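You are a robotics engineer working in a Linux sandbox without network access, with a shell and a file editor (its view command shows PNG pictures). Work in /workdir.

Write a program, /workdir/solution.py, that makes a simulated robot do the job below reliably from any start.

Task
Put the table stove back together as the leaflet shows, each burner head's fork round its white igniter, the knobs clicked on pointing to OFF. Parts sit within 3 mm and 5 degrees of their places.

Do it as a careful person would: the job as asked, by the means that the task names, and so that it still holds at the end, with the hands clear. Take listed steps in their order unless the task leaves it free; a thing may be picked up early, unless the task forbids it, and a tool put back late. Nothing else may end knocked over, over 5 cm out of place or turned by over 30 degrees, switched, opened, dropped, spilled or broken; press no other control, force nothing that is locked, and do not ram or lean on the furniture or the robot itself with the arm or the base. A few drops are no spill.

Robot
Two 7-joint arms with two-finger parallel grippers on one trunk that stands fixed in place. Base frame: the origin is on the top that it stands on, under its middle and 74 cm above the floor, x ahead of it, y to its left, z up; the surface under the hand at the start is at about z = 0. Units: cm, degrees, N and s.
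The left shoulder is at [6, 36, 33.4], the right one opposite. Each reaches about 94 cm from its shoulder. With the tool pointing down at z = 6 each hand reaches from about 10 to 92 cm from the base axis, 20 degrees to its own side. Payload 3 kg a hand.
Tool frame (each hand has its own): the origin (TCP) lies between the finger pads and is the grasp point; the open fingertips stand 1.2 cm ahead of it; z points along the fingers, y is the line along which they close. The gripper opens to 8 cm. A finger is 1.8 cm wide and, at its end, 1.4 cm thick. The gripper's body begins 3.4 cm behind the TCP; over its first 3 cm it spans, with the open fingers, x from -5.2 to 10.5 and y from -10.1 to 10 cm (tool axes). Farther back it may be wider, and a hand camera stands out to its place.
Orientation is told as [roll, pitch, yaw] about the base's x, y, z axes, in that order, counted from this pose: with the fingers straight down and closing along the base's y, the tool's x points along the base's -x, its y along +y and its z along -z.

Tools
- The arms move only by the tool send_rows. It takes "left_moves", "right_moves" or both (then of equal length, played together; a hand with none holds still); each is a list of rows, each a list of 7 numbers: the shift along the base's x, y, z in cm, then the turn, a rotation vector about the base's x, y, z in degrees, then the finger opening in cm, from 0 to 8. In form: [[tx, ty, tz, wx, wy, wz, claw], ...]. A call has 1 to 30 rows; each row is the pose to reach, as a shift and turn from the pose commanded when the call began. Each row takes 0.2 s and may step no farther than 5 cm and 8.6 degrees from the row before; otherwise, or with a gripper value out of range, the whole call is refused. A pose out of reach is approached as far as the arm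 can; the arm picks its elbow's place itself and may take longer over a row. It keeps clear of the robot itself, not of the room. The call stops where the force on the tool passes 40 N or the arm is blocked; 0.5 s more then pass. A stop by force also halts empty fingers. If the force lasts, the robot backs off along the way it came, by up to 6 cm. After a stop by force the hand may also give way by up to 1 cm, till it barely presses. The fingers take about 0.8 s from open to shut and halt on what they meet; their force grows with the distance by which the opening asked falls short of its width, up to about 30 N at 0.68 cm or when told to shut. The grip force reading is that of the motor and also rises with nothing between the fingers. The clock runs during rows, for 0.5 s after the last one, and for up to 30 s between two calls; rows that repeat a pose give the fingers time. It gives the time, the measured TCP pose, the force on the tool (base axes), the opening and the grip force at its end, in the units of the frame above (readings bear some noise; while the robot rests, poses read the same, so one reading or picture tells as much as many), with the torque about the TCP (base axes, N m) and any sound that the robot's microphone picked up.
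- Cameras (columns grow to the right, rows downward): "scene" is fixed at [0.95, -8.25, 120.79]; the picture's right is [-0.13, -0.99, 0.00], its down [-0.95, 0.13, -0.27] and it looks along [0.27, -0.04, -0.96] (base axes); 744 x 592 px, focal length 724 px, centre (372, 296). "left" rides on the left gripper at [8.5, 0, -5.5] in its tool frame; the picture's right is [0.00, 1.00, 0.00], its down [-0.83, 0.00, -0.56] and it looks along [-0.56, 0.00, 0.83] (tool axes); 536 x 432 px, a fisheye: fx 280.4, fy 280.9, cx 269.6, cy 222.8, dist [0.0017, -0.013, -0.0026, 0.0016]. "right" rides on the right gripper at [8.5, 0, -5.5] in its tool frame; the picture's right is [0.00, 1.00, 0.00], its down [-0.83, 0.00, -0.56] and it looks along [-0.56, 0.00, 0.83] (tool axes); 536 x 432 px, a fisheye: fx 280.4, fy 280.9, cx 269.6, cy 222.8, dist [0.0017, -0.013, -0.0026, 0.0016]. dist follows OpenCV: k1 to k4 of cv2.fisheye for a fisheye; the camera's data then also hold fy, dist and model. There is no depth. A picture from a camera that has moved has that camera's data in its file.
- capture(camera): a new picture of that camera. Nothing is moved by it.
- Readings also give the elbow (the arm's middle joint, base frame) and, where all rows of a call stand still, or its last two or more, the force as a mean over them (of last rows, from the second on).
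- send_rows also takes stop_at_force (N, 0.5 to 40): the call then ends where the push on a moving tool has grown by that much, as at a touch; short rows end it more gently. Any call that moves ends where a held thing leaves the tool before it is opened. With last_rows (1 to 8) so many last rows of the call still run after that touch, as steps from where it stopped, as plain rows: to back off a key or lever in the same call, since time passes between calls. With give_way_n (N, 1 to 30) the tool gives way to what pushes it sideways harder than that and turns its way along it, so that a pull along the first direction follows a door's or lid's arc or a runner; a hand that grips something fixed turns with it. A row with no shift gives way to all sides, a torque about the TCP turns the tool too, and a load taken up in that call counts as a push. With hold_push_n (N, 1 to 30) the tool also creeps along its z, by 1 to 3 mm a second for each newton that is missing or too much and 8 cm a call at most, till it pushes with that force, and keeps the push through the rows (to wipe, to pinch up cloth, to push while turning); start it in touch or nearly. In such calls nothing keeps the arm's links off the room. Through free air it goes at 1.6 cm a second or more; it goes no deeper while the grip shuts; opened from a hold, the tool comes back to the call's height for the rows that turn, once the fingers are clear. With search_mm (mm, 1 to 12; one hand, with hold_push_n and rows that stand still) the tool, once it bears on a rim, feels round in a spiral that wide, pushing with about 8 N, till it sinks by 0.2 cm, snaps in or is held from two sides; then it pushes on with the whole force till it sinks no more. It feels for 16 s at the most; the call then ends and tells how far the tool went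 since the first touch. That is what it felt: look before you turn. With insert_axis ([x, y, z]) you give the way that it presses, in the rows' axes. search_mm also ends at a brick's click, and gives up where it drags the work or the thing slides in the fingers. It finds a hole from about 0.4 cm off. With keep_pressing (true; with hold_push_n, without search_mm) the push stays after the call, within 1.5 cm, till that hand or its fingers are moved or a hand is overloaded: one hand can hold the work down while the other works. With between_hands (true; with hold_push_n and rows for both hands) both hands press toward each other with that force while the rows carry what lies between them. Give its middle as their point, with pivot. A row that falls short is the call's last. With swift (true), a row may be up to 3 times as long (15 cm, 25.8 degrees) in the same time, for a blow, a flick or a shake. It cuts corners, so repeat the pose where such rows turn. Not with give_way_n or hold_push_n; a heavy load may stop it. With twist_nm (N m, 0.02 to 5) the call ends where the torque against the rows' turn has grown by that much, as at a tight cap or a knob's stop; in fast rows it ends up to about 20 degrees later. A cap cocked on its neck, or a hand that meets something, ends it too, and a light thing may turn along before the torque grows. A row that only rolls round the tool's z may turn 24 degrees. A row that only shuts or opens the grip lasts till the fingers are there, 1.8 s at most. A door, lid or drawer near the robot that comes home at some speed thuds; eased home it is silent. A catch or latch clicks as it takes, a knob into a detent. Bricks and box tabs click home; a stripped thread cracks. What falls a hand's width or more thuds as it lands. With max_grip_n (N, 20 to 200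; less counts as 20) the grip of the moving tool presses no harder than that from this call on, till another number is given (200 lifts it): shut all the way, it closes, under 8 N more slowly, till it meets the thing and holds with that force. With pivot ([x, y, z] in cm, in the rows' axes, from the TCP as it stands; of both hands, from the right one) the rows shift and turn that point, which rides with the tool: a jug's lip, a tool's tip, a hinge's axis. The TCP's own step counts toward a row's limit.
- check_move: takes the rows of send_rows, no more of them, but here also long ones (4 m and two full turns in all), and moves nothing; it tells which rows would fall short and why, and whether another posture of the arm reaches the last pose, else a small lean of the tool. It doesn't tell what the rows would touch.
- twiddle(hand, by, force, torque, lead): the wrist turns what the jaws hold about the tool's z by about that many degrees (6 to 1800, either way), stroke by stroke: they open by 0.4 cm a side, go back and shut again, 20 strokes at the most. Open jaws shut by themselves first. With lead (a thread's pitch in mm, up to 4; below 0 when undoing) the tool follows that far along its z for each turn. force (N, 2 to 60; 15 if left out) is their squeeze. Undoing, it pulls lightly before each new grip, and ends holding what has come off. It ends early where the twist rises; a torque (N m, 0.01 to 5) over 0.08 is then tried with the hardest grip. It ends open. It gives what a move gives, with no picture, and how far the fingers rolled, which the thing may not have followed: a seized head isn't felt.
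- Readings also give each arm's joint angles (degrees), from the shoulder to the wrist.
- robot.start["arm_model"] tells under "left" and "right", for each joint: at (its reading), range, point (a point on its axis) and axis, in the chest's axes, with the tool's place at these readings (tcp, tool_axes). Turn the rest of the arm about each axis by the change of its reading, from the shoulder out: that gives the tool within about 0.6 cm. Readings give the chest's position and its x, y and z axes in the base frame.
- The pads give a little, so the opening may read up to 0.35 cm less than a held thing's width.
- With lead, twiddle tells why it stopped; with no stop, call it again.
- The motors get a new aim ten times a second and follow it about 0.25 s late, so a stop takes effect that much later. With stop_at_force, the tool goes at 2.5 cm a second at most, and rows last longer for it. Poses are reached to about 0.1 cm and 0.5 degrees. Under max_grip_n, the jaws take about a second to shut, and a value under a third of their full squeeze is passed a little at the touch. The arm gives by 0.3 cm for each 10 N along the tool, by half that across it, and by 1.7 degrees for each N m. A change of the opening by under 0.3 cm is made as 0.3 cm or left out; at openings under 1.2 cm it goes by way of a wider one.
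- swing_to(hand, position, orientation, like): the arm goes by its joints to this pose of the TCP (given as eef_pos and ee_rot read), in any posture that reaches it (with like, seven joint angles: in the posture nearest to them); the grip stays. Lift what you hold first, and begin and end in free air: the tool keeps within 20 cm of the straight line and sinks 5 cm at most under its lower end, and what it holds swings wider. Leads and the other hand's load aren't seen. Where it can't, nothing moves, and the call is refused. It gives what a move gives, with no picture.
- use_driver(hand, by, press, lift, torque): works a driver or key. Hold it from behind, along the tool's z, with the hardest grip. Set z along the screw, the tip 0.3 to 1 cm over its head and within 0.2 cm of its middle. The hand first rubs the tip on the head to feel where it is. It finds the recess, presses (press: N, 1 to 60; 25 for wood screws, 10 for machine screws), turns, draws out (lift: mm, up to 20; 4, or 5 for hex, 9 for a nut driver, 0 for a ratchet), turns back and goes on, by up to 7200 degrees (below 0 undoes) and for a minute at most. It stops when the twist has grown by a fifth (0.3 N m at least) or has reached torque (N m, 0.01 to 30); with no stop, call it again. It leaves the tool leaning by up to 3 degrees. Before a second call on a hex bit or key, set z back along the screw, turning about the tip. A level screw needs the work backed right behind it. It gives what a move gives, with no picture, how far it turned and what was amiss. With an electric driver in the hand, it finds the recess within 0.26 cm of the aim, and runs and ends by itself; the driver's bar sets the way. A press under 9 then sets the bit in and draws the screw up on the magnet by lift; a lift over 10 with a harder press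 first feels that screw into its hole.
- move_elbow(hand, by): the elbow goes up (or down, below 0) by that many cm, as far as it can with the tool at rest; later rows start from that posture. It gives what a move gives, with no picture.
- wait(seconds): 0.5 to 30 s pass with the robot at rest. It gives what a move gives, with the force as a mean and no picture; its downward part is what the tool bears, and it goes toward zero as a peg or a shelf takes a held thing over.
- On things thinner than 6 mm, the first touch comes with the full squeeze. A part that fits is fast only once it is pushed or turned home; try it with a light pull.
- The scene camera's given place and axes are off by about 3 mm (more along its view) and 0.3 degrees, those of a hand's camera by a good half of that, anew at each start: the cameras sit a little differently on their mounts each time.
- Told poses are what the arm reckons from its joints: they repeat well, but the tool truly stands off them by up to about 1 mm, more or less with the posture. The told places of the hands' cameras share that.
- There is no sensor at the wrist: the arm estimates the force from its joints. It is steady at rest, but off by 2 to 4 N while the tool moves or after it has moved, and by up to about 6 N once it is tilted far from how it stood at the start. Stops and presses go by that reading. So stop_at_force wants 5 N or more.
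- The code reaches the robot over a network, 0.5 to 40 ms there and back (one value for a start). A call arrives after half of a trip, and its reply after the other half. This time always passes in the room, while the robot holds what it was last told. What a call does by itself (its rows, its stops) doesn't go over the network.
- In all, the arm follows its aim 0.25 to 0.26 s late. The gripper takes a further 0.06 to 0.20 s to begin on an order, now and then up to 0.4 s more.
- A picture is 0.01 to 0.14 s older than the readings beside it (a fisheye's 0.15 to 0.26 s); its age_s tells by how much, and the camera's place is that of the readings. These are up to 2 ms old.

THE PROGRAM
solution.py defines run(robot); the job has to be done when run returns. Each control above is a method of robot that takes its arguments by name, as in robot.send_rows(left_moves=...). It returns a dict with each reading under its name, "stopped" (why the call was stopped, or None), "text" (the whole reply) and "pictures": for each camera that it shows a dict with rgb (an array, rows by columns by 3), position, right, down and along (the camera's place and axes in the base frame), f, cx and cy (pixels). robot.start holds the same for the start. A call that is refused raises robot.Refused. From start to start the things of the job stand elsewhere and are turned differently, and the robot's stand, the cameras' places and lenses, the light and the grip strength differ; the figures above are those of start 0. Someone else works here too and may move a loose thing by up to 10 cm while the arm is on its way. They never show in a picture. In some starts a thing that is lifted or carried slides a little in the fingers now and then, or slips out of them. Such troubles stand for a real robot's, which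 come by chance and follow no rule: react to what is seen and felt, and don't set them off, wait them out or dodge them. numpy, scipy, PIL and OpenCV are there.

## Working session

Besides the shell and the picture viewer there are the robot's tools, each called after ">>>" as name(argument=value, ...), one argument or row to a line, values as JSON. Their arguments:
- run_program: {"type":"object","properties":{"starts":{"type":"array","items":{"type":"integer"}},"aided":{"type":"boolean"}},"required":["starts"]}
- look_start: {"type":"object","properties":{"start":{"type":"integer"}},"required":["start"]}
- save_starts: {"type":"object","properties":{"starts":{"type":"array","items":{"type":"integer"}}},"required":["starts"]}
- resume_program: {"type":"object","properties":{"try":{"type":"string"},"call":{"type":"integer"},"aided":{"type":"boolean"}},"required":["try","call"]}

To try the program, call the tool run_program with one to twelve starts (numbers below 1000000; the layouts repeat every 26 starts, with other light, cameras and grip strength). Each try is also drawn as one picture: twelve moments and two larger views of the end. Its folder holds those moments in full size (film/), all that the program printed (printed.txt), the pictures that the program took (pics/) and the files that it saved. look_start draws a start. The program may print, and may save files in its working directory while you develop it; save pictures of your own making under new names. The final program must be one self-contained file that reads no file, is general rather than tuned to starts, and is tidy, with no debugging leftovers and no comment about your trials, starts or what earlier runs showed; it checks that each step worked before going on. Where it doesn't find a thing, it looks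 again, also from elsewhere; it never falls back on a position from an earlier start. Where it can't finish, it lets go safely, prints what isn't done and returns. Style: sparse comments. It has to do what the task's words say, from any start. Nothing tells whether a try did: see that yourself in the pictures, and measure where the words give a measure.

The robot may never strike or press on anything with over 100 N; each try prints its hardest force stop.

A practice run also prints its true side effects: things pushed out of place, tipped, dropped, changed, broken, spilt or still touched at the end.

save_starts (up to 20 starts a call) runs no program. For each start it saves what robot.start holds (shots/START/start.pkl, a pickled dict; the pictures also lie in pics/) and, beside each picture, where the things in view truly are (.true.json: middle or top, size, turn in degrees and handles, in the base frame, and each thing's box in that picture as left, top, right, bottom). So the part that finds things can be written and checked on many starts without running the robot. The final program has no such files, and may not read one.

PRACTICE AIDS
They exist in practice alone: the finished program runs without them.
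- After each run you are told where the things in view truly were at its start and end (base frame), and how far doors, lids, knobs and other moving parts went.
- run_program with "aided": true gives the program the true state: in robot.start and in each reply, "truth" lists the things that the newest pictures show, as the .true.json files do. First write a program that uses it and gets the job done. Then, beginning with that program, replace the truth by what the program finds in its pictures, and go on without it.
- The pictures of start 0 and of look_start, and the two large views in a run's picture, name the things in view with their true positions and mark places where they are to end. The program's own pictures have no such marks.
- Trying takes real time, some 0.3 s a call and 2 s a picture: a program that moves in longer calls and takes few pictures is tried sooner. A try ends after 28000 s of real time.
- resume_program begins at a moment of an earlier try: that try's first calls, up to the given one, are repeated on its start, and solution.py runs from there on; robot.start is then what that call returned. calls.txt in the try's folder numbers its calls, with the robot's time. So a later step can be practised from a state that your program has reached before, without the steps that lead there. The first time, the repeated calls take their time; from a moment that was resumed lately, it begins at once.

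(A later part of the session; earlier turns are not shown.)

View /tmp/m0.png

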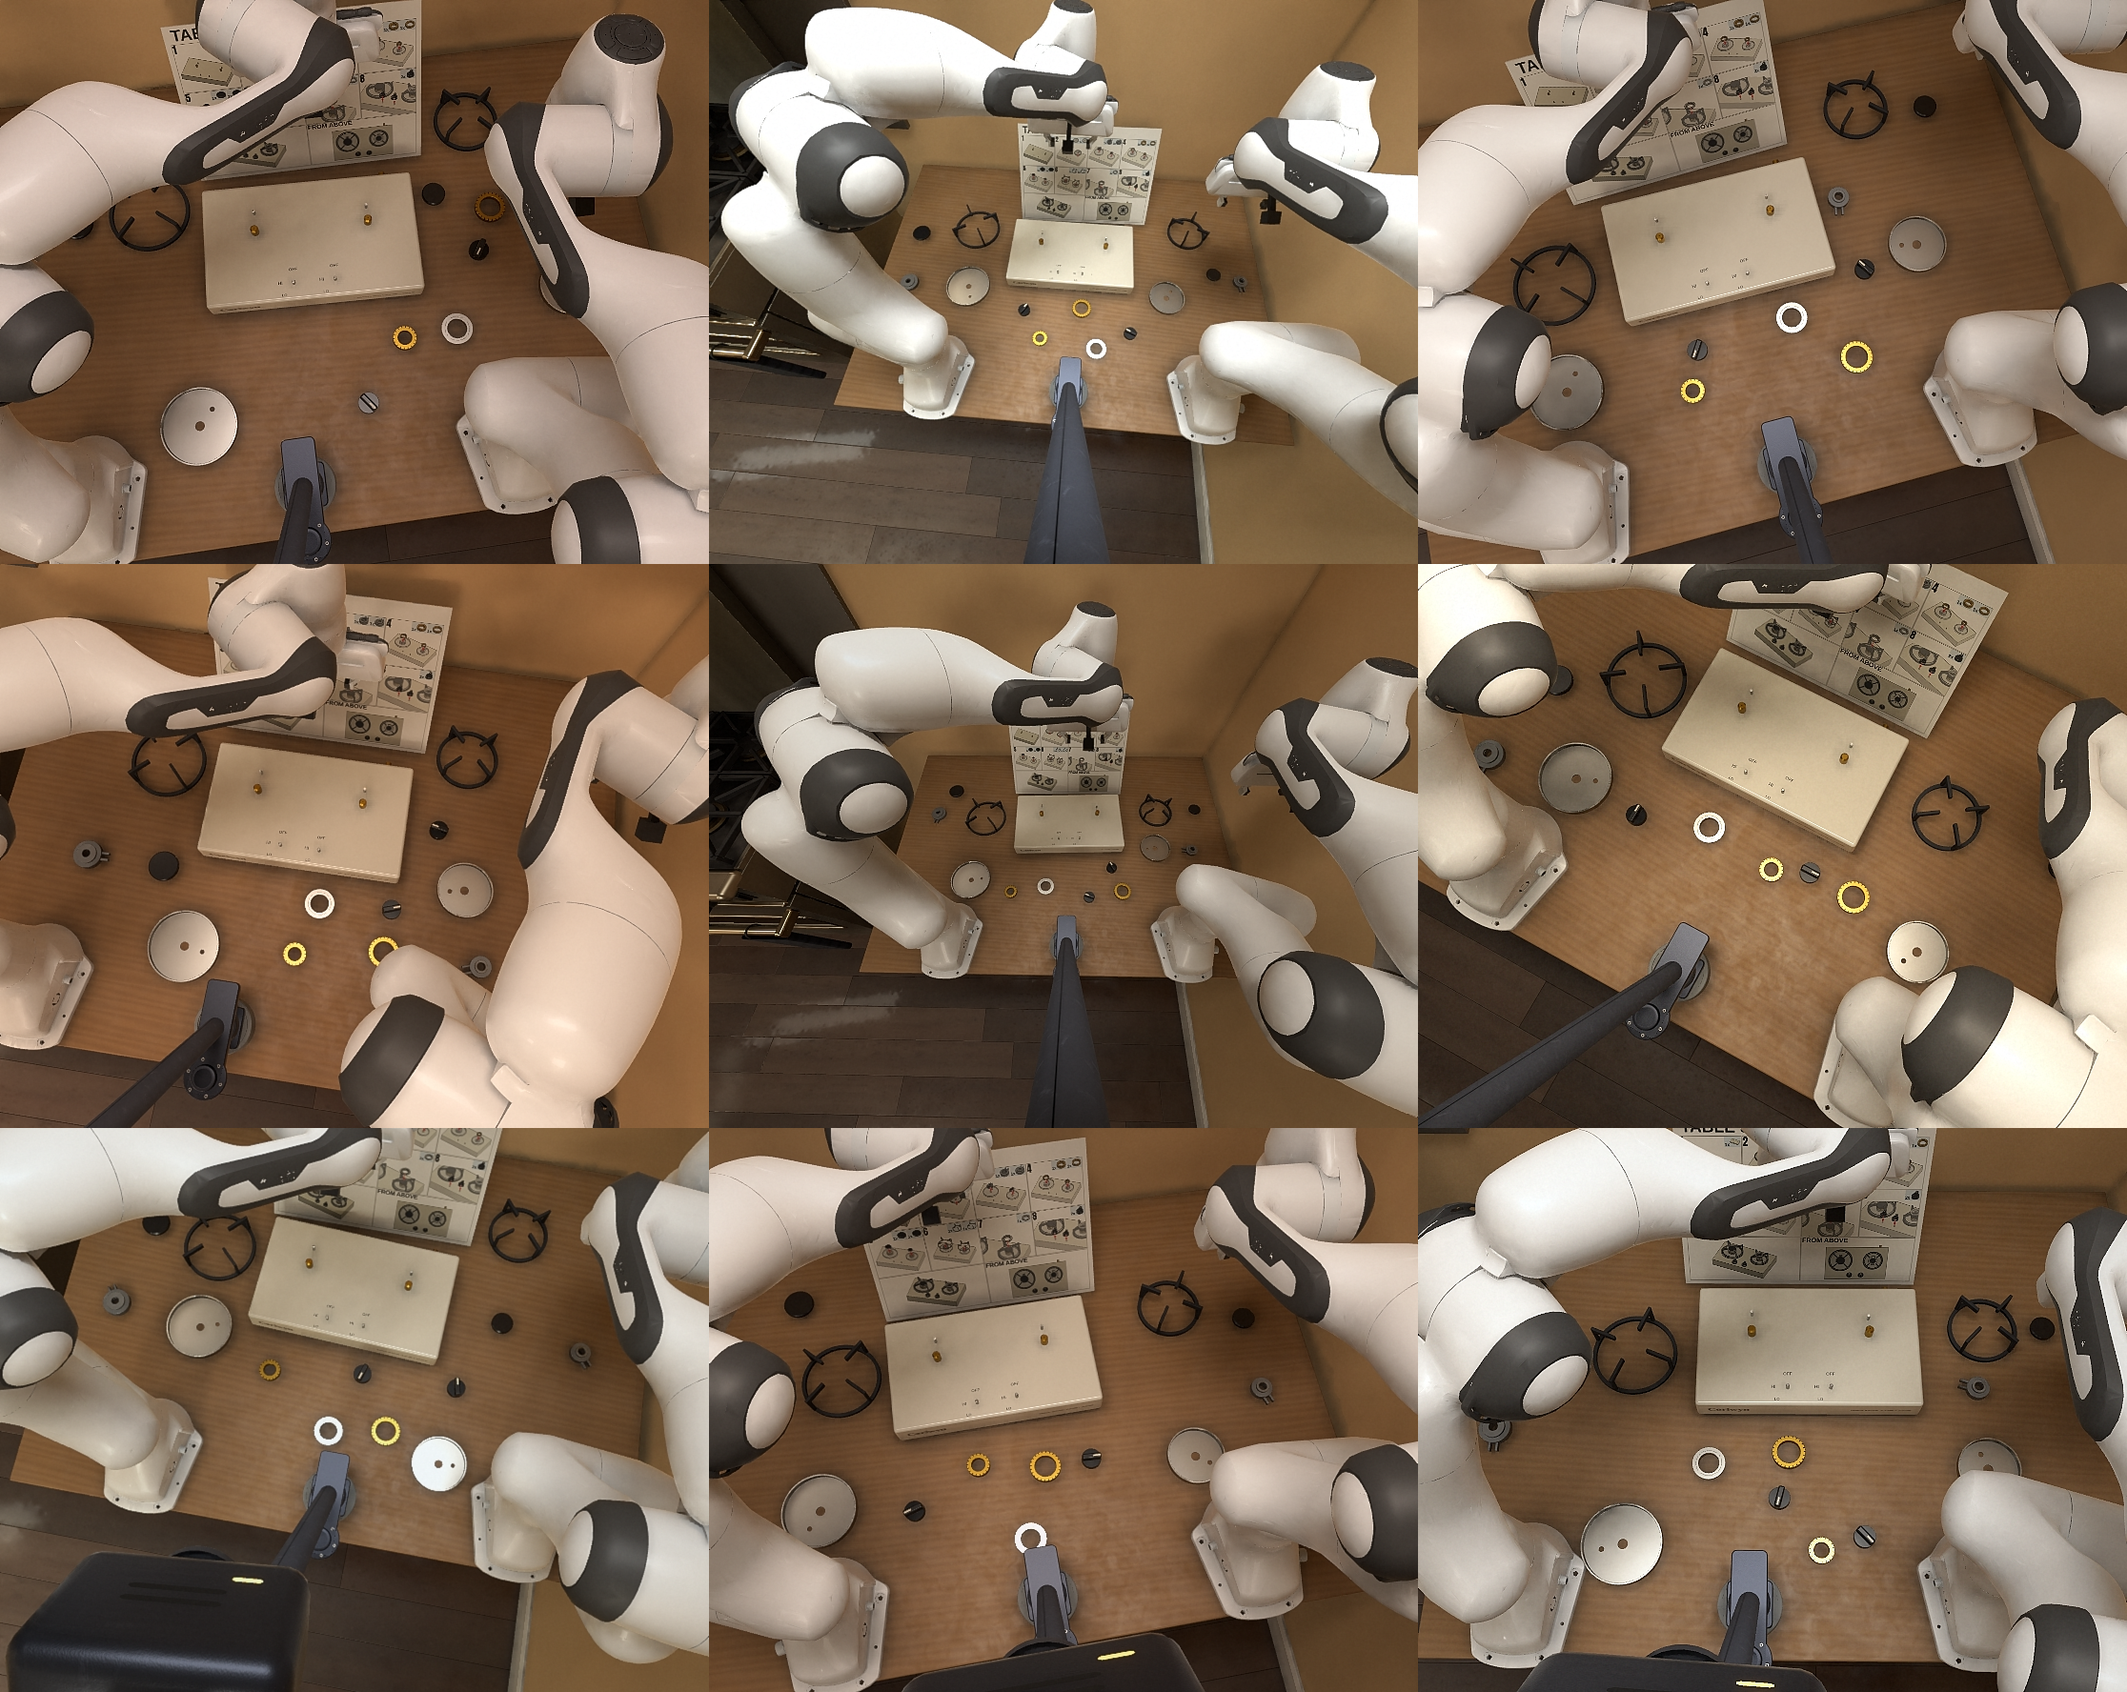

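View /tmp/m2.png

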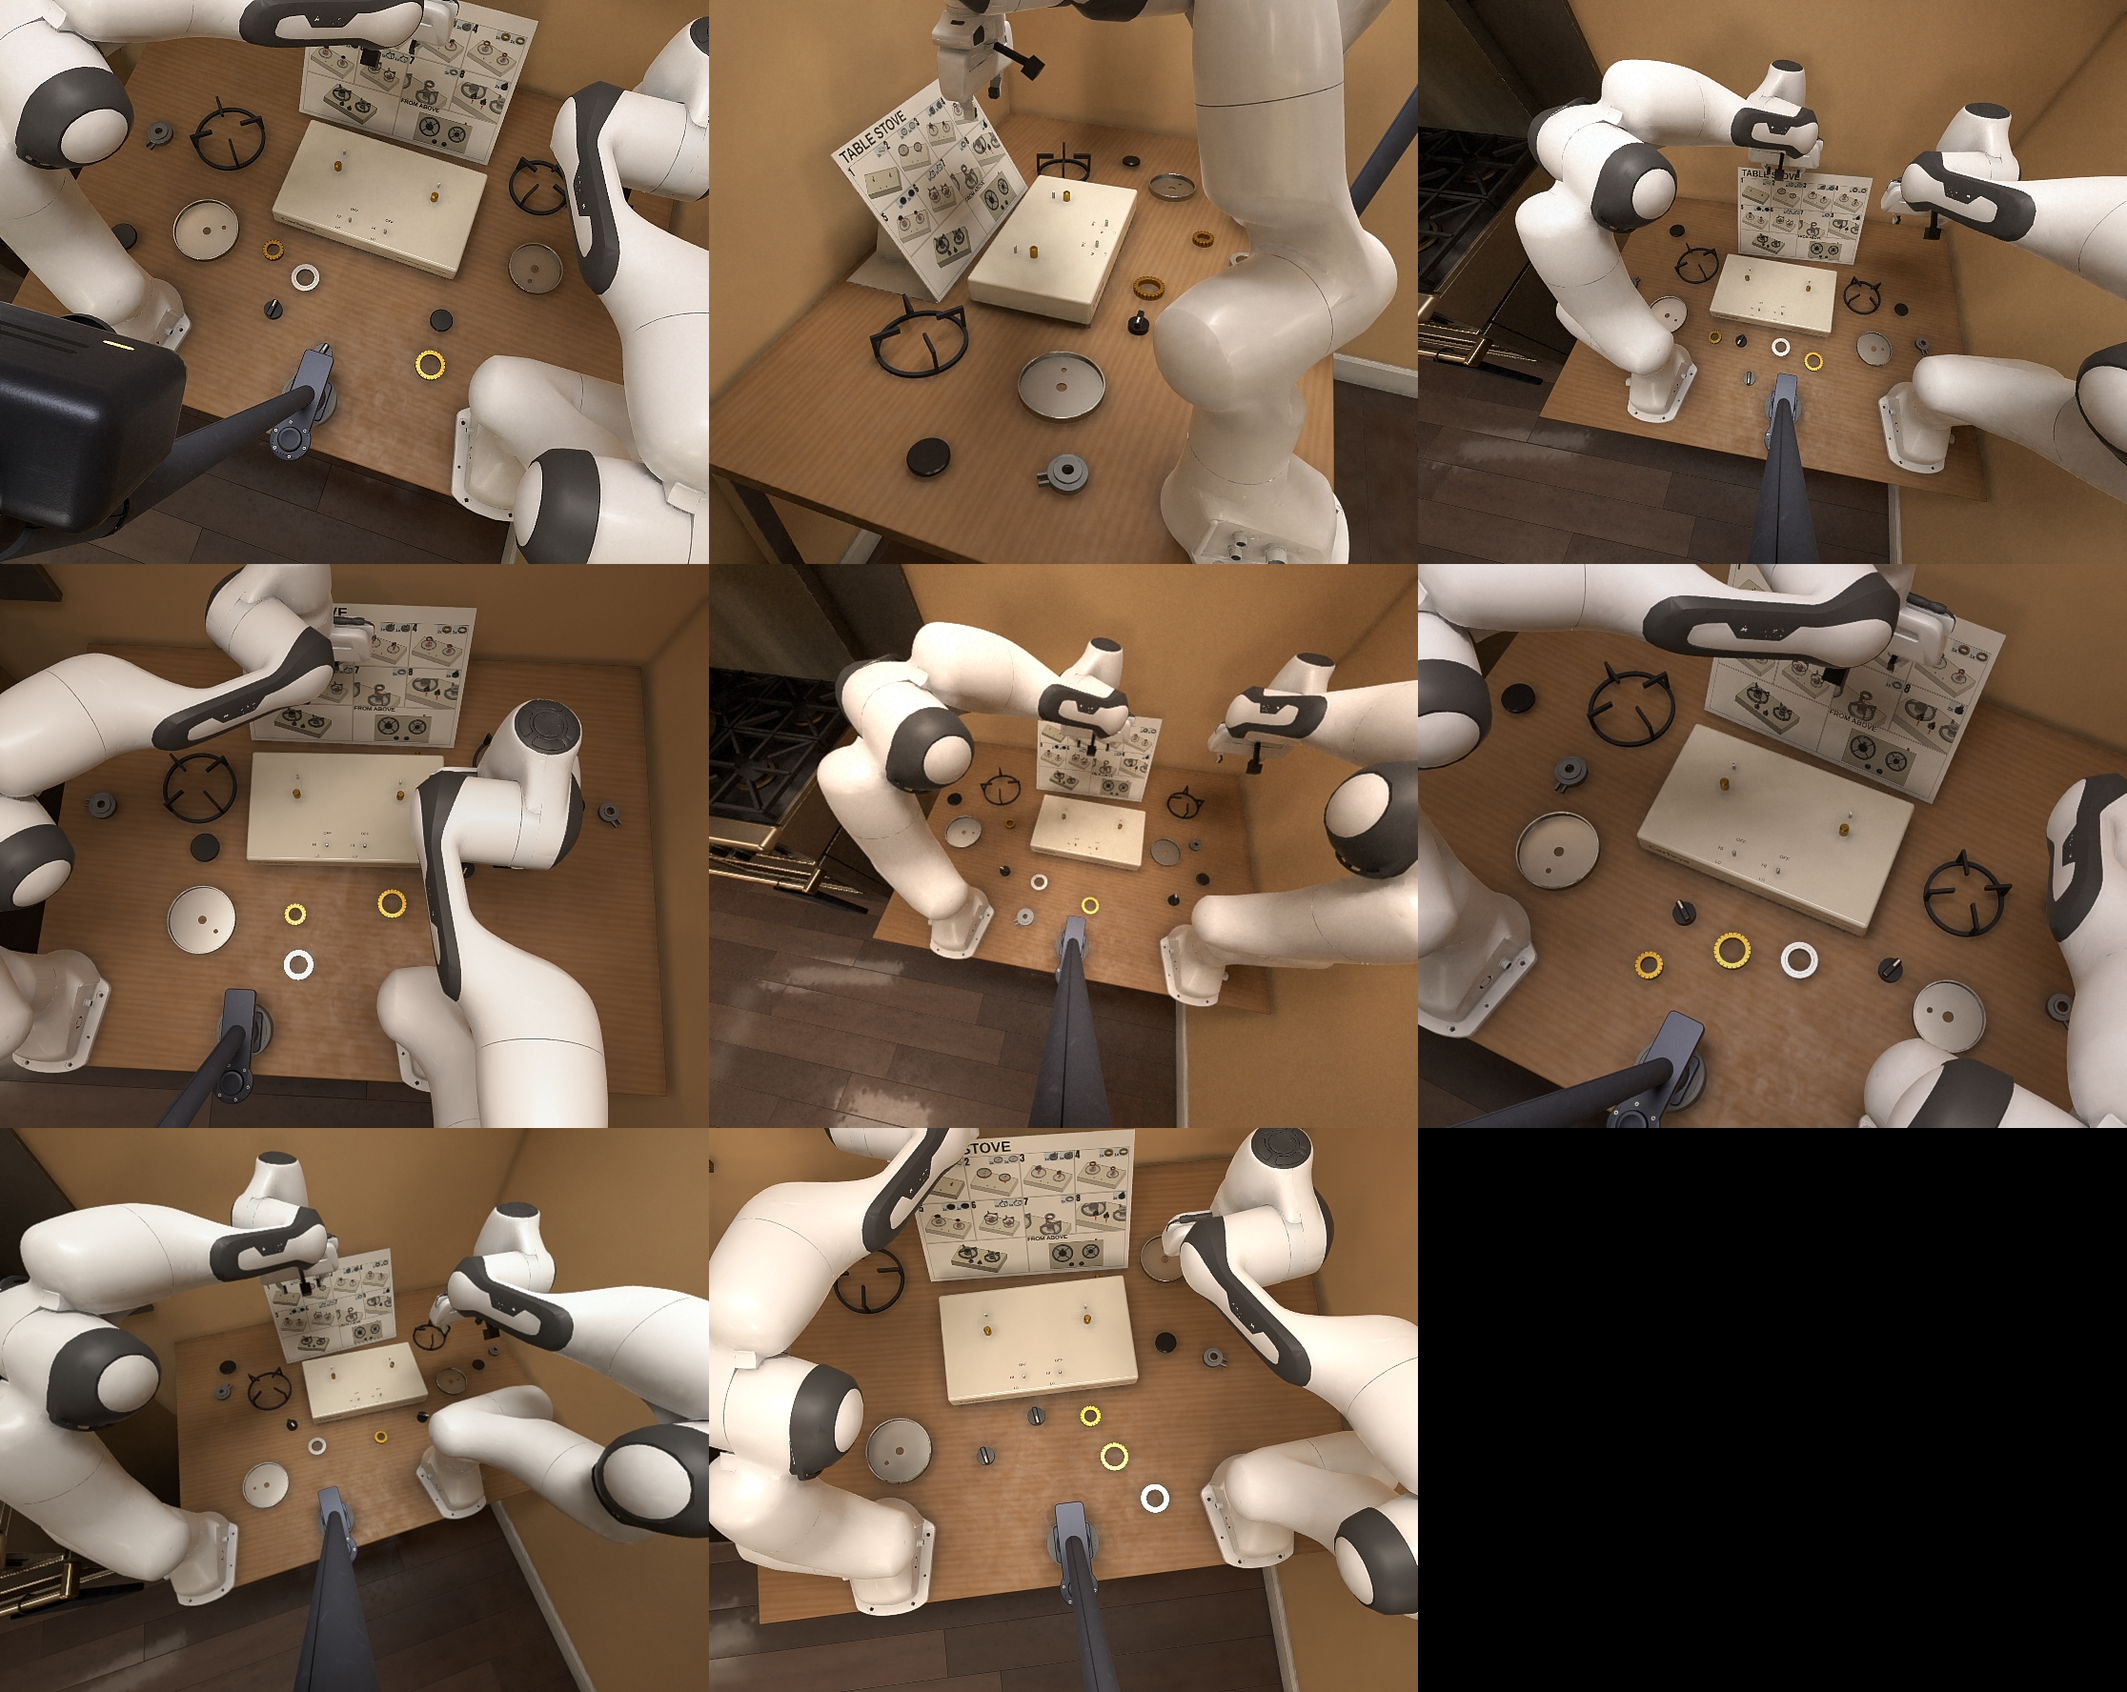

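```bash
cd /workdir; python3 -c "
import json,pickle,collections,numpy as np
D=collections.defaultdict(list)
for s in range(26):
    t=json.load(open(f'shots/{s}/pics/000_scene.true.json'))['things']
    for x in t: D[x['name']].append(x['centre']+[x['yaw'],x['tilt']]+x['size'])
for k,v in D.items():
    v=np.array(v); print(k,len(v),v.min(0),v.max(0))
print(np.array(D['table stove'])[:,[0,1,3]].tolist())
print(np.array(D['leaflet'])[:,[0,1,3]].tolist())
"
```

```text
table stove 26 [ 34.7 -20.5   4.  -96.    0.   38.   23.5   8. ] [ 44.1   7.5   4.  -87.    0.   38.   23.5   8. ]
large drip pan 25 [   9.7   10.5    0.7 -174.     0.    13.2   13.2    1.4] [ 32.9  46.    0.7 176.    0.   13.2  13.2   1.4]
large burner head 26 [   6.    16.6    0.9 -178.     0.     5.4    6.7    1.8] [ 52.6  57.6   0.9 127.    0.    5.4   6.7   1.8]
large flame crown 26 [  13.1  -63.     0.6 -178.     0.     5.6    5.6    1.2] [ 45.   10.8   0.6 173.    0.    5.6   5.6   1.2]
large burner cap 26 [  18.9   11.3    0.7 -177.     0.     5.8    5.8    1.4] [ 64.3  55.    0.7 170.    0.    5.8   5.8   1.4]
large pan support 26 [  41.3   10.9    2.6 -175.     0.    15.    15.     5.2] [ 59.5  38.8   2.6 175.    0.   15.   15.    5.2]
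small drip pan 26 [  10.   -57.8    0.7 -179.     0.    10.6   10.6    1.4] [ 56.5 -19.5   0.7 149.    0.   10.6  10.6   1.4]
small burner head 26 [  12.9  -71.8    0.9 -180.     0.     4.     5.3    1.8] [ 57.1 -21.6   0.9 167.    0.    4.    5.3   1.8]
small flame crown 26 [   6.8  -21.8    0.6 -173.     0.     4.2    4.2    1.2] [ 39.3  29.9   0.6 175.    0.    4.2   4.2   1.2]
small burner cap 26 [  20.3  -62.7    0.7 -166.     0.     4.4    4.4    1.4] [ 57.9 -18.9   0.7 171.    0.    4.4   4.4   1.4]
small pan support 26 [  38.7  -58.8    2.6 -169.     0.    12.4   12.4    5.2] [ 63.3 -21.4   2.6 174.    0.   12.4  12.4   5.2]
coffee pot ring 26 [   6.4  -29.6    0.6 -168.     0.     5.6    5.6    1.2] [ 24.4  26.8   0.6 160.    0.    5.6   5.6   1.2]
gas knob 51 [   6.3  -52.2    1.4 -180.     0.     3.6    3.6    2.8] [ 52.   26.7   1.4 177.    0.    3.6   3.6   2.8]
leaflet 26 [ 59.7 -18.   13.3 -93.    0.   42.   19.3  26.5] [ 67.6   6.   13.3 -88.    0.   42.   19.3  26.5]
[[42.4, -6.1, -92.0], [41.8, 2.0, -90.0], [41.8, 2.0, -90.0], [41.8, -8.0, -90.0], [43.3, -0.3, -88.0], [43.6, 2.6, -90.0], [41.9, 2.7, -93.0], [44.0, 3.5, -90.0], [43.7, -9.3, -90.0], [36.5, 4.0, -90.0], [43.3, -18.8, -87.0], [42.2, 1.3, -96.0], [41.8, -8.0, -90.0], [43.4, -6.6, -87.0], [41.8, -7.8, -91.0], [43.8, 3.0, -89.0], [44.1, 0.3, -90.0], [43.8, 1.2, -89.0], [43.0, -0.3, -92.0], [43.2, -8.2, -88.0], [34.7, 7.5, -92.0], [43.6, -16.6, -88.0], [40.5, 0.2, -92.0], [41.3, 2.5, -88.0], [40.9, -20.5, -93.0], [41.8, 2.0, -90.0]]
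[[67.2, -7.9, -91.0], [65.8, -0.7, -88.0], [66.1, 6.0, -88.0], [67.4, -8.0, -90.0], [67.6, 0.1, -90.0], [67.4, 2.0, -90.0], [66.1, 1.9, -90.0], [67.4, 2.0, -90.0], [67.4, -8.0, -90.0], [59.7, 4.7, -90.0], [67.4, -18.0, -90.0], [67.6, -0.4, -90.0], [66.1, -8.5, -90.0], [67.4, -8.0, -90.0], [67.0, -7.4, -88.0], [67.4, 2.0, -90.0], [67.4, 3.6, -89.0], [67.5, 1.4, -90.0], [67.4, 2.0, -90.0], [67.4, -8.0, -90.0], [60.1, 3.3, -88.0], [67.6, -16.8, -90.0], [67.3, 2.9, -89.0], [65.8, 2.6, -90.0], [66.6, -17.8, -89.0], [66.1, 1.6, -93.0]]
```

>>> look_start(
  start=1,
)

```text
t: 0.0
left_eef_pos: [55.86, 4.11, 33.51]
left_ee_rot: [0.0, -0.1, 0.0]
left_ft_force: [0.0, 0.0, 0.0]
left_torque: [0.0, 0.0, 0.0]
left_finger_gap: 8.0
left_grasp_force: 0.1
left_joint angles: [14.1, 7.8, 19.4, 108.7, -2.9, 63.9, 34.6]
left_elbow: [17.01, 30.39, 63.69]
right_eef_pos: [39.26, -35.63, 34.33]
right_ee_rot: [-0.2, 0.1, 0.1]
right_ft_force: [0.0, 0.0, 0.0]
right_torque: [0.0, 0.0, 0.0]
right_finger_gap: 8.0
right_grasp_force: 0.0
right_joint angles: [2.8, -40.0, -1.8, 153.7, -1.5, 66.4, 1.8]
right_elbow: [-7.98, -36.9, 62.92]
chest position: [0.0, -0.0, 33.41]
chest axes: [[1.0, 0.0, 0.0], [0.0, 1.0, 0.0], [0.0, 0.0, 1.0]]
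head pan, tilt: [4.6, 64.1]
pictures: runs/003_start1/pics/000_scene.png, runs/003_start1/pics/000_right.png, runs/003_start1/pics/000_left.png
```

View /workdir/runs/003_start1/pics/000_scene.png

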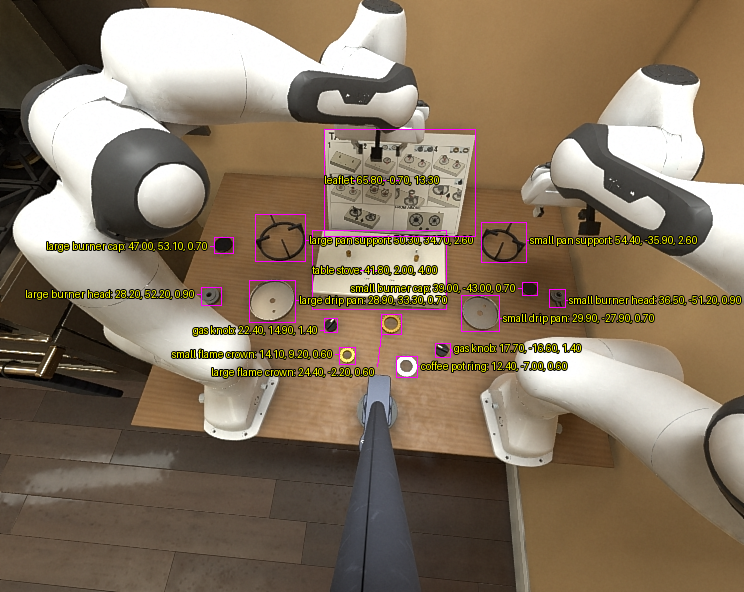

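```bash
cd /workdir; python3 -c "
import json,pickle,collections,numpy as np
for s in range(26):
    names=collections.Counter()
    for c in ['scene','left','right']:
        t=json.load(open(f'shots/{s}/pics/000_{c}.true.json'))['things']
        if len(t)!=15: print(s,c,len(t))
    st=pickle.load(open(f'shots/{s}/start.pkl','rb'))
    print(s,[k for k in st if 'head' in k], {c:(p['rgb'].shape,p['f'],p['cx'],p['cy'],np.round(p.get('dist',[0]),3).tolist()) for c,p in st['pictures'].items() if c!='right'})
"
```

```text
0 [] {'scene': ((592, 744, 3), 723.5, 372.0, 296.0, [0]), 'left': ((432, 536, 3), 280.4, 269.6, 222.8, [0.002, -0.013, -0.003, 0.002])}
1 ['head pan, tilt'] {'scene': ((592, 744, 3), 330.5, 372.0, 296.0, [0]), 'left': ((432, 536, 3), 280.4, 269.6, 222.8, [0.002, -0.013, -0.003, 0.002])}
2 [] {'scene': ((592, 744, 3), 738.5, 372.0, 296.0, [0]), 'left': ((432, 536, 3), 280.4, 269.6, 222.8, [0.002, -0.013, -0.003, 0.002])}
3 [] {'scene': ((592, 744, 3), 635.5, 372.0, 296.0, [0]), 'left': ((432, 536, 3), 280.4, 269.6, 222.8, [0.002, -0.013, -0.003, 0.002])}
4 ['head pan, tilt'] {'scene': ((592, 744, 3), 285.7, 372.0, 296.0, [0]), 'left': ((432, 536, 3), 280.4, 269.6, 222.8, [0.002, -0.013, -0.003, 0.002])}
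5 [] {'scene': ((592, 744, 3), 717.3, 372.0, 296.0, [0]), 'left': ((432, 536, 3), 280.4, 269.6, 222.8, [0.002, -0.013, -0.003, 0.002])}
6 [] {'scene': ((592, 744, 3), 635.0, 372.0, 296.0, [0]), 'left': ((432, 536, 3), 280.4, 269.6, 222.8, [0.002, -0.013, -0.003, 0.002])}
7 [] {'scene': ((592, 744, 3), 680.4, 372.0, 296.0, [0]), 'left': ((432, 536, 3), 280.4, 269.6, 222.8, [0.002, -0.013, -0.003, 0.002])}
8 [] {'scene': ((592, 744, 3), 747.6, 372.0, 296.0, [0]), 'left': ((432, 536, 3), 280.4, 269.6, 222.8, [0.002, -0.013, -0.003, 0.002])}
9 scene 14
9 left 14
9 right 14
9 [] {'scene': ((592, 744, 3), 706.2, 372.0, 296.0, [0]), 'left': ((432, 536, 3), 280.4, 269.6, 222.8, [0.002, -0.013, -0.003, 0.002])}
10 [] {'scene': ((592, 744, 3), 674.6, 372.0, 296.0, [0]), 'left': ((432, 536, 3), 280.4, 269.6, 222.8, [0.002, -0.013, -0.003, 0.002])}
11 ['head pan, tilt'] {'scene': ((592, 744, 3), 306.7, 372.0, 296.0, [0]), 'left': ((432, 536, 3), 280.4, 269.6, 222.8, [0.002, -0.013, -0.003, 0.002])}
12 ['head pan, tilt'] {'scene': ((592, 744, 3), 328.0, 372.0, 296.0, [0]), 'left': ((432, 536, 3), 280.4, 269.6, 222.8, [0.002, -0.013, -0.003, 0.002])}
13 [] {'scene': ((592, 744, 3), 715.3, 372.0, 296.0, [0]), 'left': ((432, 536, 3), 280.4, 269.6, 222.8, [0.002, -0.013, -0.003, 0.002])}
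14 [] {'scene': ((592, 744, 3), 809.8, 372.0, 296.0, [0]), 'left': ((432, 536, 3), 280.4, 269.6, 222.8, [0.002, -0.013, -0.003, 0.002])}
15 [] {'scene': ((592, 744, 3), 813.3, 372.0, 296.0, [0]), 'left': ((432, 536, 3), 280.4, 269.6, 222.8, [0.002, -0.013, -0.003, 0.002])}
16 ['head pan, tilt'] {'scene': ((592, 744, 3), 357.2, 372.0, 296.0, [0]), 'left': ((432, 536, 3), 280.4, 269.6, 222.8, [0.002, -0.013, -0.003, 0.002])}
17 [] {'scene': ((592, 744, 3), 706.6, 372.0, 296.0, [0]), 'left': ((432, 536, 3), 280.4, 269.6, 222.8, [0.002, -0.013, -0.003, 0.002])}
18 [] {'scene': ((592, 744, 3), 641.5, 372.0, 296.0, [0]), 'left': ((432, 536, 3), 280.4, 269.6, 222.8, [0.002, -0.013, -0.003, 0.002])}
19 scene 14
19 left 14
19 right 14
19 [] {'scene': ((592, 744, 3), 623.9, 372.0, 296.0, [0]), 'left': ((432, 536, 3), 280.4, 269.6, 222.8, [0.002, -0.013, -0.003, 0.002])}
20 ['head pan, tilt'] {'scene': ((592, 744, 3), 309.0, 372.0, 296.0, [0]), 'left': ((432, 536, 3), 280.4, 269.6, 222.8, [0.002, -0.013, -0.003, 0.002])}
21 [] {'scene': ((592, 744, 3), 657.4, 372.0, 296.0, [0]), 'left': ((432, 536, 3), 280.4, 269.6, 222.8, [0.002, -0.013, -0.003, 0.002])}
22 ['head pan, tilt'] {'scene': ((592, 744, 3), 287.0, 372.0, 296.0, [0]), 'left': ((432, 536, 3), 280.4, 269.6, 222.8, [0.002, -0.013, -0.003, 0.002])}
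23 [] {'scene': ((592, 744, 3), 813.3, 372.0, 296.0, [0]), 'left': ((432, 536, 3), 280.4, 269.6, 222.8, [0.002, -0.013, -0.003, 0.002])}
24 ['head pan, tilt'] {'scene': ((592, 744, 3), 312.7, 372.0, 296.0, [0]), 'left': ((432, 536, 3), 280.4, 269.6, 222.8, [0.002, -0.013, -0.003, 0.002])}
25 [] {'scene': ((592, 744, 3), 663.2, 372.0, 296.0, [0]), 'left': ((432, 536, 3), 280.4, 269.6, 222.8, [0.002, -0.013, -0.003, 0.002])}
```

```bash
mkdir -p /workdir/dev && cd /workdir && cat > dev/lib0.py <<'EOF'
import numpy as np, pickle, time
from scipy.spatial.transform import Rotation as Rot
R0=np.diag([-1.,1,-1])
def rot(yaw=0,pitch=0,roll=0):
    return Rot.from_euler('z',yaw,degrees=True).as_matrix()@Rot.from_euler('xy',[roll,pitch],degrees=True).as_matrix()@R0
class Bot:
    def __init__(s,robot):
        s.r=robot; s.last=robot.start; s.grip={'left':8.,'right':8.}; s.log=[]
    def pose(s,h):
        return np.array(s.last[h+'_eef_pos']), Rot.from_euler('xyz',s.last[h+'_ee_rot'],degrees=True).as_matrix()@R0
    def rows(s,h,p,R=None,g=None,step=4.,ang=8.,hold=0):
        p0,Ra=s.pose(h)
        if R is None: R=Ra
        if g is not None: s.grip[h]=g
        d=np.array(p,float)-p0; w=Rot.from_matrix(R@Ra.T).as_rotvec(degrees=True)
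        n=int(max(1,np.ceil(np.linalg.norm(d)/step),np.ceil(np.linalg.norm(w)/ang)))
        rows=[list(d*k/n)+list(w*k/n)+[s.grip[h]] for k in range(1,n+1)]
        return rows+[rows[-1]]*hold
    def go(s,h,p,R=None,g=None,step=4.,ang=8.,hold=0,**kw):
        for _ in range(5):
            rows=s.rows(h,p,R,g,step,ang,hold)
            s.last=s.r.send_rows(**{h+'_moves':[[float(v) for v in r] for r in rows[:30]]},**kw)
            if s.last['stopped']: print('STOP',s.last['stopped']); break
            if len(rows)<=30: break
        return s.last
    def shot(s,cam,tag):
        r=s.r.capture(camera=cam)
        s.log.append(dict(tag=tag,cam=cam,pic=r['pictures'][cam],truth=r.get('truth'),read={k:v for k,v in s.last.items() if k not in('pictures','truth')}))
        return r['pictures'][cam]
    def save(s): pickle.dump(s.log,open('log.pkl','wb'))
    def view(s,h,target,dist,yaw=0,off=0,g=None):
        # camera looks at target from dist; off = angle of the view from straight down
        R=rot(yaw,-(off-34.2))
        along=R@np.array([-.5622,0,.827]); c=np.array(target)-dist*along
        return s.go(h,c-R@np.array([8.5,0,-5.5]),R,g,hold=2)
def truth(r,name): return [t for t in r['truth'] if t['name']==name] if isinstance(r['truth'],list) else [t for t in r['truth']['things'] if t['name']==name]
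EOF
cat dev/lib0.py > solution.py; cat >> solution.py <<'EOF'
def run(robot):
    b=Bot(robot)
    print(robot.start['truth'])
    print([m for m in dir(robot) if not m.startswith('_')])
    lf=np.array(truth(robot.start,'leaflet')[0]['centre'])
    t=time.time()
    r=b.go('left',[45,lf[1],33]); print(time.time()-t, r['text'], list(r.keys()), list(r['pictures'].keys()))
    b.view('left',lf+[0,0,0],32,0,50); b.shot('left','whole')
    for z,x in ((20,4.5),(12.5,-0.5)):
        for y in (15,5,-5,-15):
            b.view('left',[lf[0]+x,lf[1]+y,z],16,0,52); b.shot('left',f'leaf{z}_{y}')
    for y in (-10,10):
        b.view('left',[lf[0]-5,lf[1]+y,5],18,0,40); b.shot('left',f'leafb_{y}')
    st=np.array(truth(robot.start,'table stove')[0]['centre'])
    b.go('left',[45,st[1],25],rot())
    b.view('left',[st[0],st[1],6],30,0,10); b.shot('left','stove')
    for dx,dy in ((3,9.5),(3,-9.5),(-8,0)):
        for off in (10,45):
            b.view('left',[st[0]+dx,st[1]+dy,7],15,0,off); b.shot('left',f'stove{dx}_{dy}_{off}')
    print(b.last['text'])
    b.save()
EOF
```

```text
(no output)
```

>>> run_program(
  starts=[1],
  aided=true,
)

```text
start 1: the program ran to its end; ended at 35 s after 38 calls; force stops 0; side effects: none; picture: runs/004_start1/film.png
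truly, at the start (base frame, cm): table stove middle [41.8, 2.0, 4.0], turned -90.0 degrees; large drip pan middle [28.9, 33.3, 0.7], turned 108.0 degrees; large burner head middle [28.2, 52.2, 0.9], turned 56.0 degrees; large flame crown middle [24.4, -2.2, 0.6], turned -178.0 degrees; large burner cap middle [47.0, 53.1, 0.7], turned -171.0 degrees; large pan support middle [50.3, 34.7, 2.6], turned -104.0 degrees; small drip pan middle [29.9, -27.9, 0.7], turned -122.0 degrees; small burner head middle [36.5, -51.2, 0.9], turned 96.0 degrees; small flame crown middle [14.1, 9.2, 0.6], turned 151.0 degrees; small burner cap middle [39.0, -43.0, 0.7], turned -84.0 degrees; small pan support middle [54.4, -35.9, 2.6], turned 112.0 degrees; coffee pot ring middle [12.4, -7.0, 0.6], turned 160.0 degrees; gas knob middle [22.4, 14.9, 1.4], turned -124.0 degrees; gas knob middle [17.7, -16.6, 1.4], turned -20.0 degrees; leaflet middle [65.8, -0.7, 13.3], turned -88.0 degrees
truly, at the end (base frame, cm): table stove middle [41.8, 2.0, 4.0], turned -90.0 degrees; large drip pan middle [28.9, 33.3, 0.7], turned 108.0 degrees; large burner head middle [28.2, 52.2, 0.9], turned 56.0 degrees; large flame crown middle [24.4, -2.2, 0.6], turned -178.0 degrees; large burner cap middle [47.0, 53.1, 0.7], turned -171.0 degrees; large pan support middle [50.3, 34.7, 2.6], turned -104.0 degrees; small drip pan middle [29.9, -27.9, 0.7], turned -122.0 degrees; small burner head middle [36.5, -51.2, 0.9], turned 96.0 degrees; small flame crown middle [14.1, 9.2, 0.6], turned 151.0 degrees; small burner cap middle [39.0, -43.0, 0.7], turned -84.0 degrees; small pan support middle [54.4, -35.9, 2.6], turned 112.0 degrees; coffee pot ring middle [12.4, -7.0, 0.6], turned 160.0 degrees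; gas knob middle [22.4, 14.9, 1.4], turned -124.0 degrees; gas knob middle [17.7, -16.6, 1.4], turned -20.0 degrees; leaflet middle [65.8, -0.7, 13.3], turned -88.0 degrees
 'size': [5.6, 5.6, 1.2], 'yaw': 160.0, 'tilt': 0, 'foot_top_z': [0.0, 1.2]}, {'name': 'gas knob', 'centre': [22.4, 14.9, 1.4], 'size': [3.6, 3.6, 2.8], 'yaw': -124.0, 'tilt': 0, 'foot_top_z': [0.0, 2.8]}, {'name': 'gas knob', 'centre': [17.7, -16.6, 1.4], 'size': [3.6, 3.6, 2.8], 'yaw': -20.0, 'tilt': 0, 'foot_top_z': [0.0, 2.8]}, {'name': 'leaflet', 'centre': [65.8, -0.7, 13.3], 'size': [42.0, 19.3, 26.5], 'yaw': -88.0, 'tilt': 0, 'foot_top_z': [0.0, 26.5]}]
['Refused', 'start']
0.561211347579956 t: 1.1
left_eef_pos: [44.96, -0.64, 32.99]
left_ee_rot: [0.0, -0.2, 0.1]
left_ft_force: [1.2, -2.0, -0.6]
left_torque: [0.33, 0.18, -0.14]
left_finger_gap: 8.0
left_grasp_force: 0.0
left_joint angles: [19.0, -2.2, 24.0, 121.4, 0.9, 60.5, 42.7]
left_elbow: [10.9, 30.79, 65.3]
right_eef_pos: [39.25, -35.63, 34.33]
right_ee_rot: [-0.1, 0.1, 0.1]
right_ft_force: [-0.1, 0.1, -0.1]
right_torque: [0.0, -0.01, -0.01]
right_finger_gap: 8.0
right_grasp_force: 0.1
right_joint angles: [2.8, -40.0, -1.9, 153.7, -1.5, 66.4, 1.8]
right_elbow: [-7.98, -36.9, 62.92]
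left joints allow a turn about the tool's z of: [250.0, -70.0]
chest position: [0.0, -0.0, 33.41]
chest axes: [[1.0, 0.0, 0.0], [0.0, 1.0, 0.0], [0.0, 0.0, 1.0]]
head pan, tilt: [4.6, 64.1] ['stopped', 'text', 't', 'left_eef_pos', 'left_ee_rot', 'left_ft_force', 'left_torque', 'left_finger_gap', 'left_grasp_force', 'left_joint angles', 'left_elbow', 'right_eef_pos', 'right_ee_rot', 'right_ft_force', 'right_torque', 'right_finger_gap', 'right_grasp_force', 'right_joint angles', 'right_elbow', "left joints allow a turn about the tool's z of", 'chest position', 'chest axes', 'head pan, tilt', 'truth', 'pictures'] []
t: 34.8
left_eef_pos: [32.57, 2.0, 13.78]
left_ee_rot: [0.0, -10.7, -0.2]
left_ft_force: [2.2, -1.8, 0.2]
left_mean force: [1.84, -1.77, -0.02]
left_torque: [0.13, 0.13, 0.08]
left_finger_gap: 8.0
left_grasp_force: 0.1
left_joint angles: [23.5, 1.1, 27.7, 153.6, -26.0, 20.5, 75.0]
left_elbow: [11.69, 29.3, 64.92]
right_eef_pos: [39.26, -35.63, 34.31]
right_ee_rot: [-0.2, 0.1, 0.1]
right_ft_force: [0.5, -1.5, 2.8]
right_mean force: [0.53, -1.47, 2.7]
right_torque: [0.1, 0.06, 0.05]
right_finger_gap: 8.0
right_grasp_force: 0.0
right_joint angles: [2.7, -40.0, -1.8, 153.7, -1.5, 66.4, 1.8]
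right_elbow: [-7.98, -36.9, 62.92]
left joints allow a turn about the tool's z of: [280.0, -40.0]
chest position: [0.0, -0.0, 33.41]
chest axes: [[1.0, 0.0, 0.0], [0.0, 1.0, 0.0], [0.0, 0.0, 1.0]]
head pan, tilt: [4.6, 64.1]
```

```bash
cd /workdir; ls runs/004_start1 runs/004_start1/pics | head -80; cat > dev/mont.py <<'EOF'
import sys,pickle,cv2,numpy as np
def mont(ims,cols,out,scale=1,labels=None):
    ims=[cv2.resize(i,None,fx=scale,fy=scale,interpolation=cv2.INTER_CUBIC) if scale!=1 else i.copy() for i in ims]
    h=max(i.shape[0] for i in ims); w=max(i.shape[1] for i in ims)
    rows=(len(ims)+cols-1)//cols
    W=np.zeros((h*rows,w*cols,3),np.uint8)
    for k,i in enumerate(ims):
        if i.ndim==2: i=np.dstack([i]*3)
        i=np.ascontiguousarray(i)
        if labels: cv2.putText(i,str(labels[k]),(3,12),0,0.42,(0,255,0),1,cv2.LINE_AA)
        W[k//cols*h:k//cols*h+i.shape[0],k%cols*w:k%cols*w+i.shape[1]]=i
    cv2.imwrite(out,W[...,::-1])
EOF
python3 -c "
import sys; sys.path.insert(0,'dev')
from mont import *
L=pickle.load(open('runs/004_start1/log.pkl','rb'))
print([l['tag'] for l in L])
f=lambda l: l['pic']['rgb'][::-1,::-1]
mont([f(L[0])],1,'/tmp/a.png',2.5)
mont([f(l)[60:380,80:460] for l in L[1:9]],4,'/tmp/b.png',1.4)
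"
```

```text
runs/004_start1:
calls.txt
film
film.png
log.pkl
pics
printed.txt
solution.py

runs/004_start1/pics:
000_left.json
000_left.png
000_right.json
000_right.png
000_scene.json
000_scene.png
003_left.json
003_left.png
005_left.json
005_left.png
008_left.json
008_left.png
010_left.json
010_left.png
012_left.json
012_left.png
015_left.json
015_left.png
017_left.json
017_left.png
019_left.json
019_left.png
021_left.json
021_left.png
024_left.json
024_left.png
026_left.json
026_left.png
030_left.json
030_left.png
032_left.json
032_left.png
034_left.json
034_left.png
037_left.json
037_left.png
039_left.json
039_left.png
041_left.json
041_left.png
044_left.json
044_left.png
['whole', 'leaf20_15', 'leaf20_5', 'leaf20_-5', 'leaf20_-15', 'leaf12.5_15', 'leaf12.5_5', 'leaf12.5_-5', 'leaf12.5_-15', 'leafb_-10', 'leafb_10', 'stove', 'stove3_9.5_10', 'stove3_9.5_45', 'stove3_-9.5_10', 'stove3_-9.5_45', 'stove-8_0_10', 'stove-8_0_45']
```

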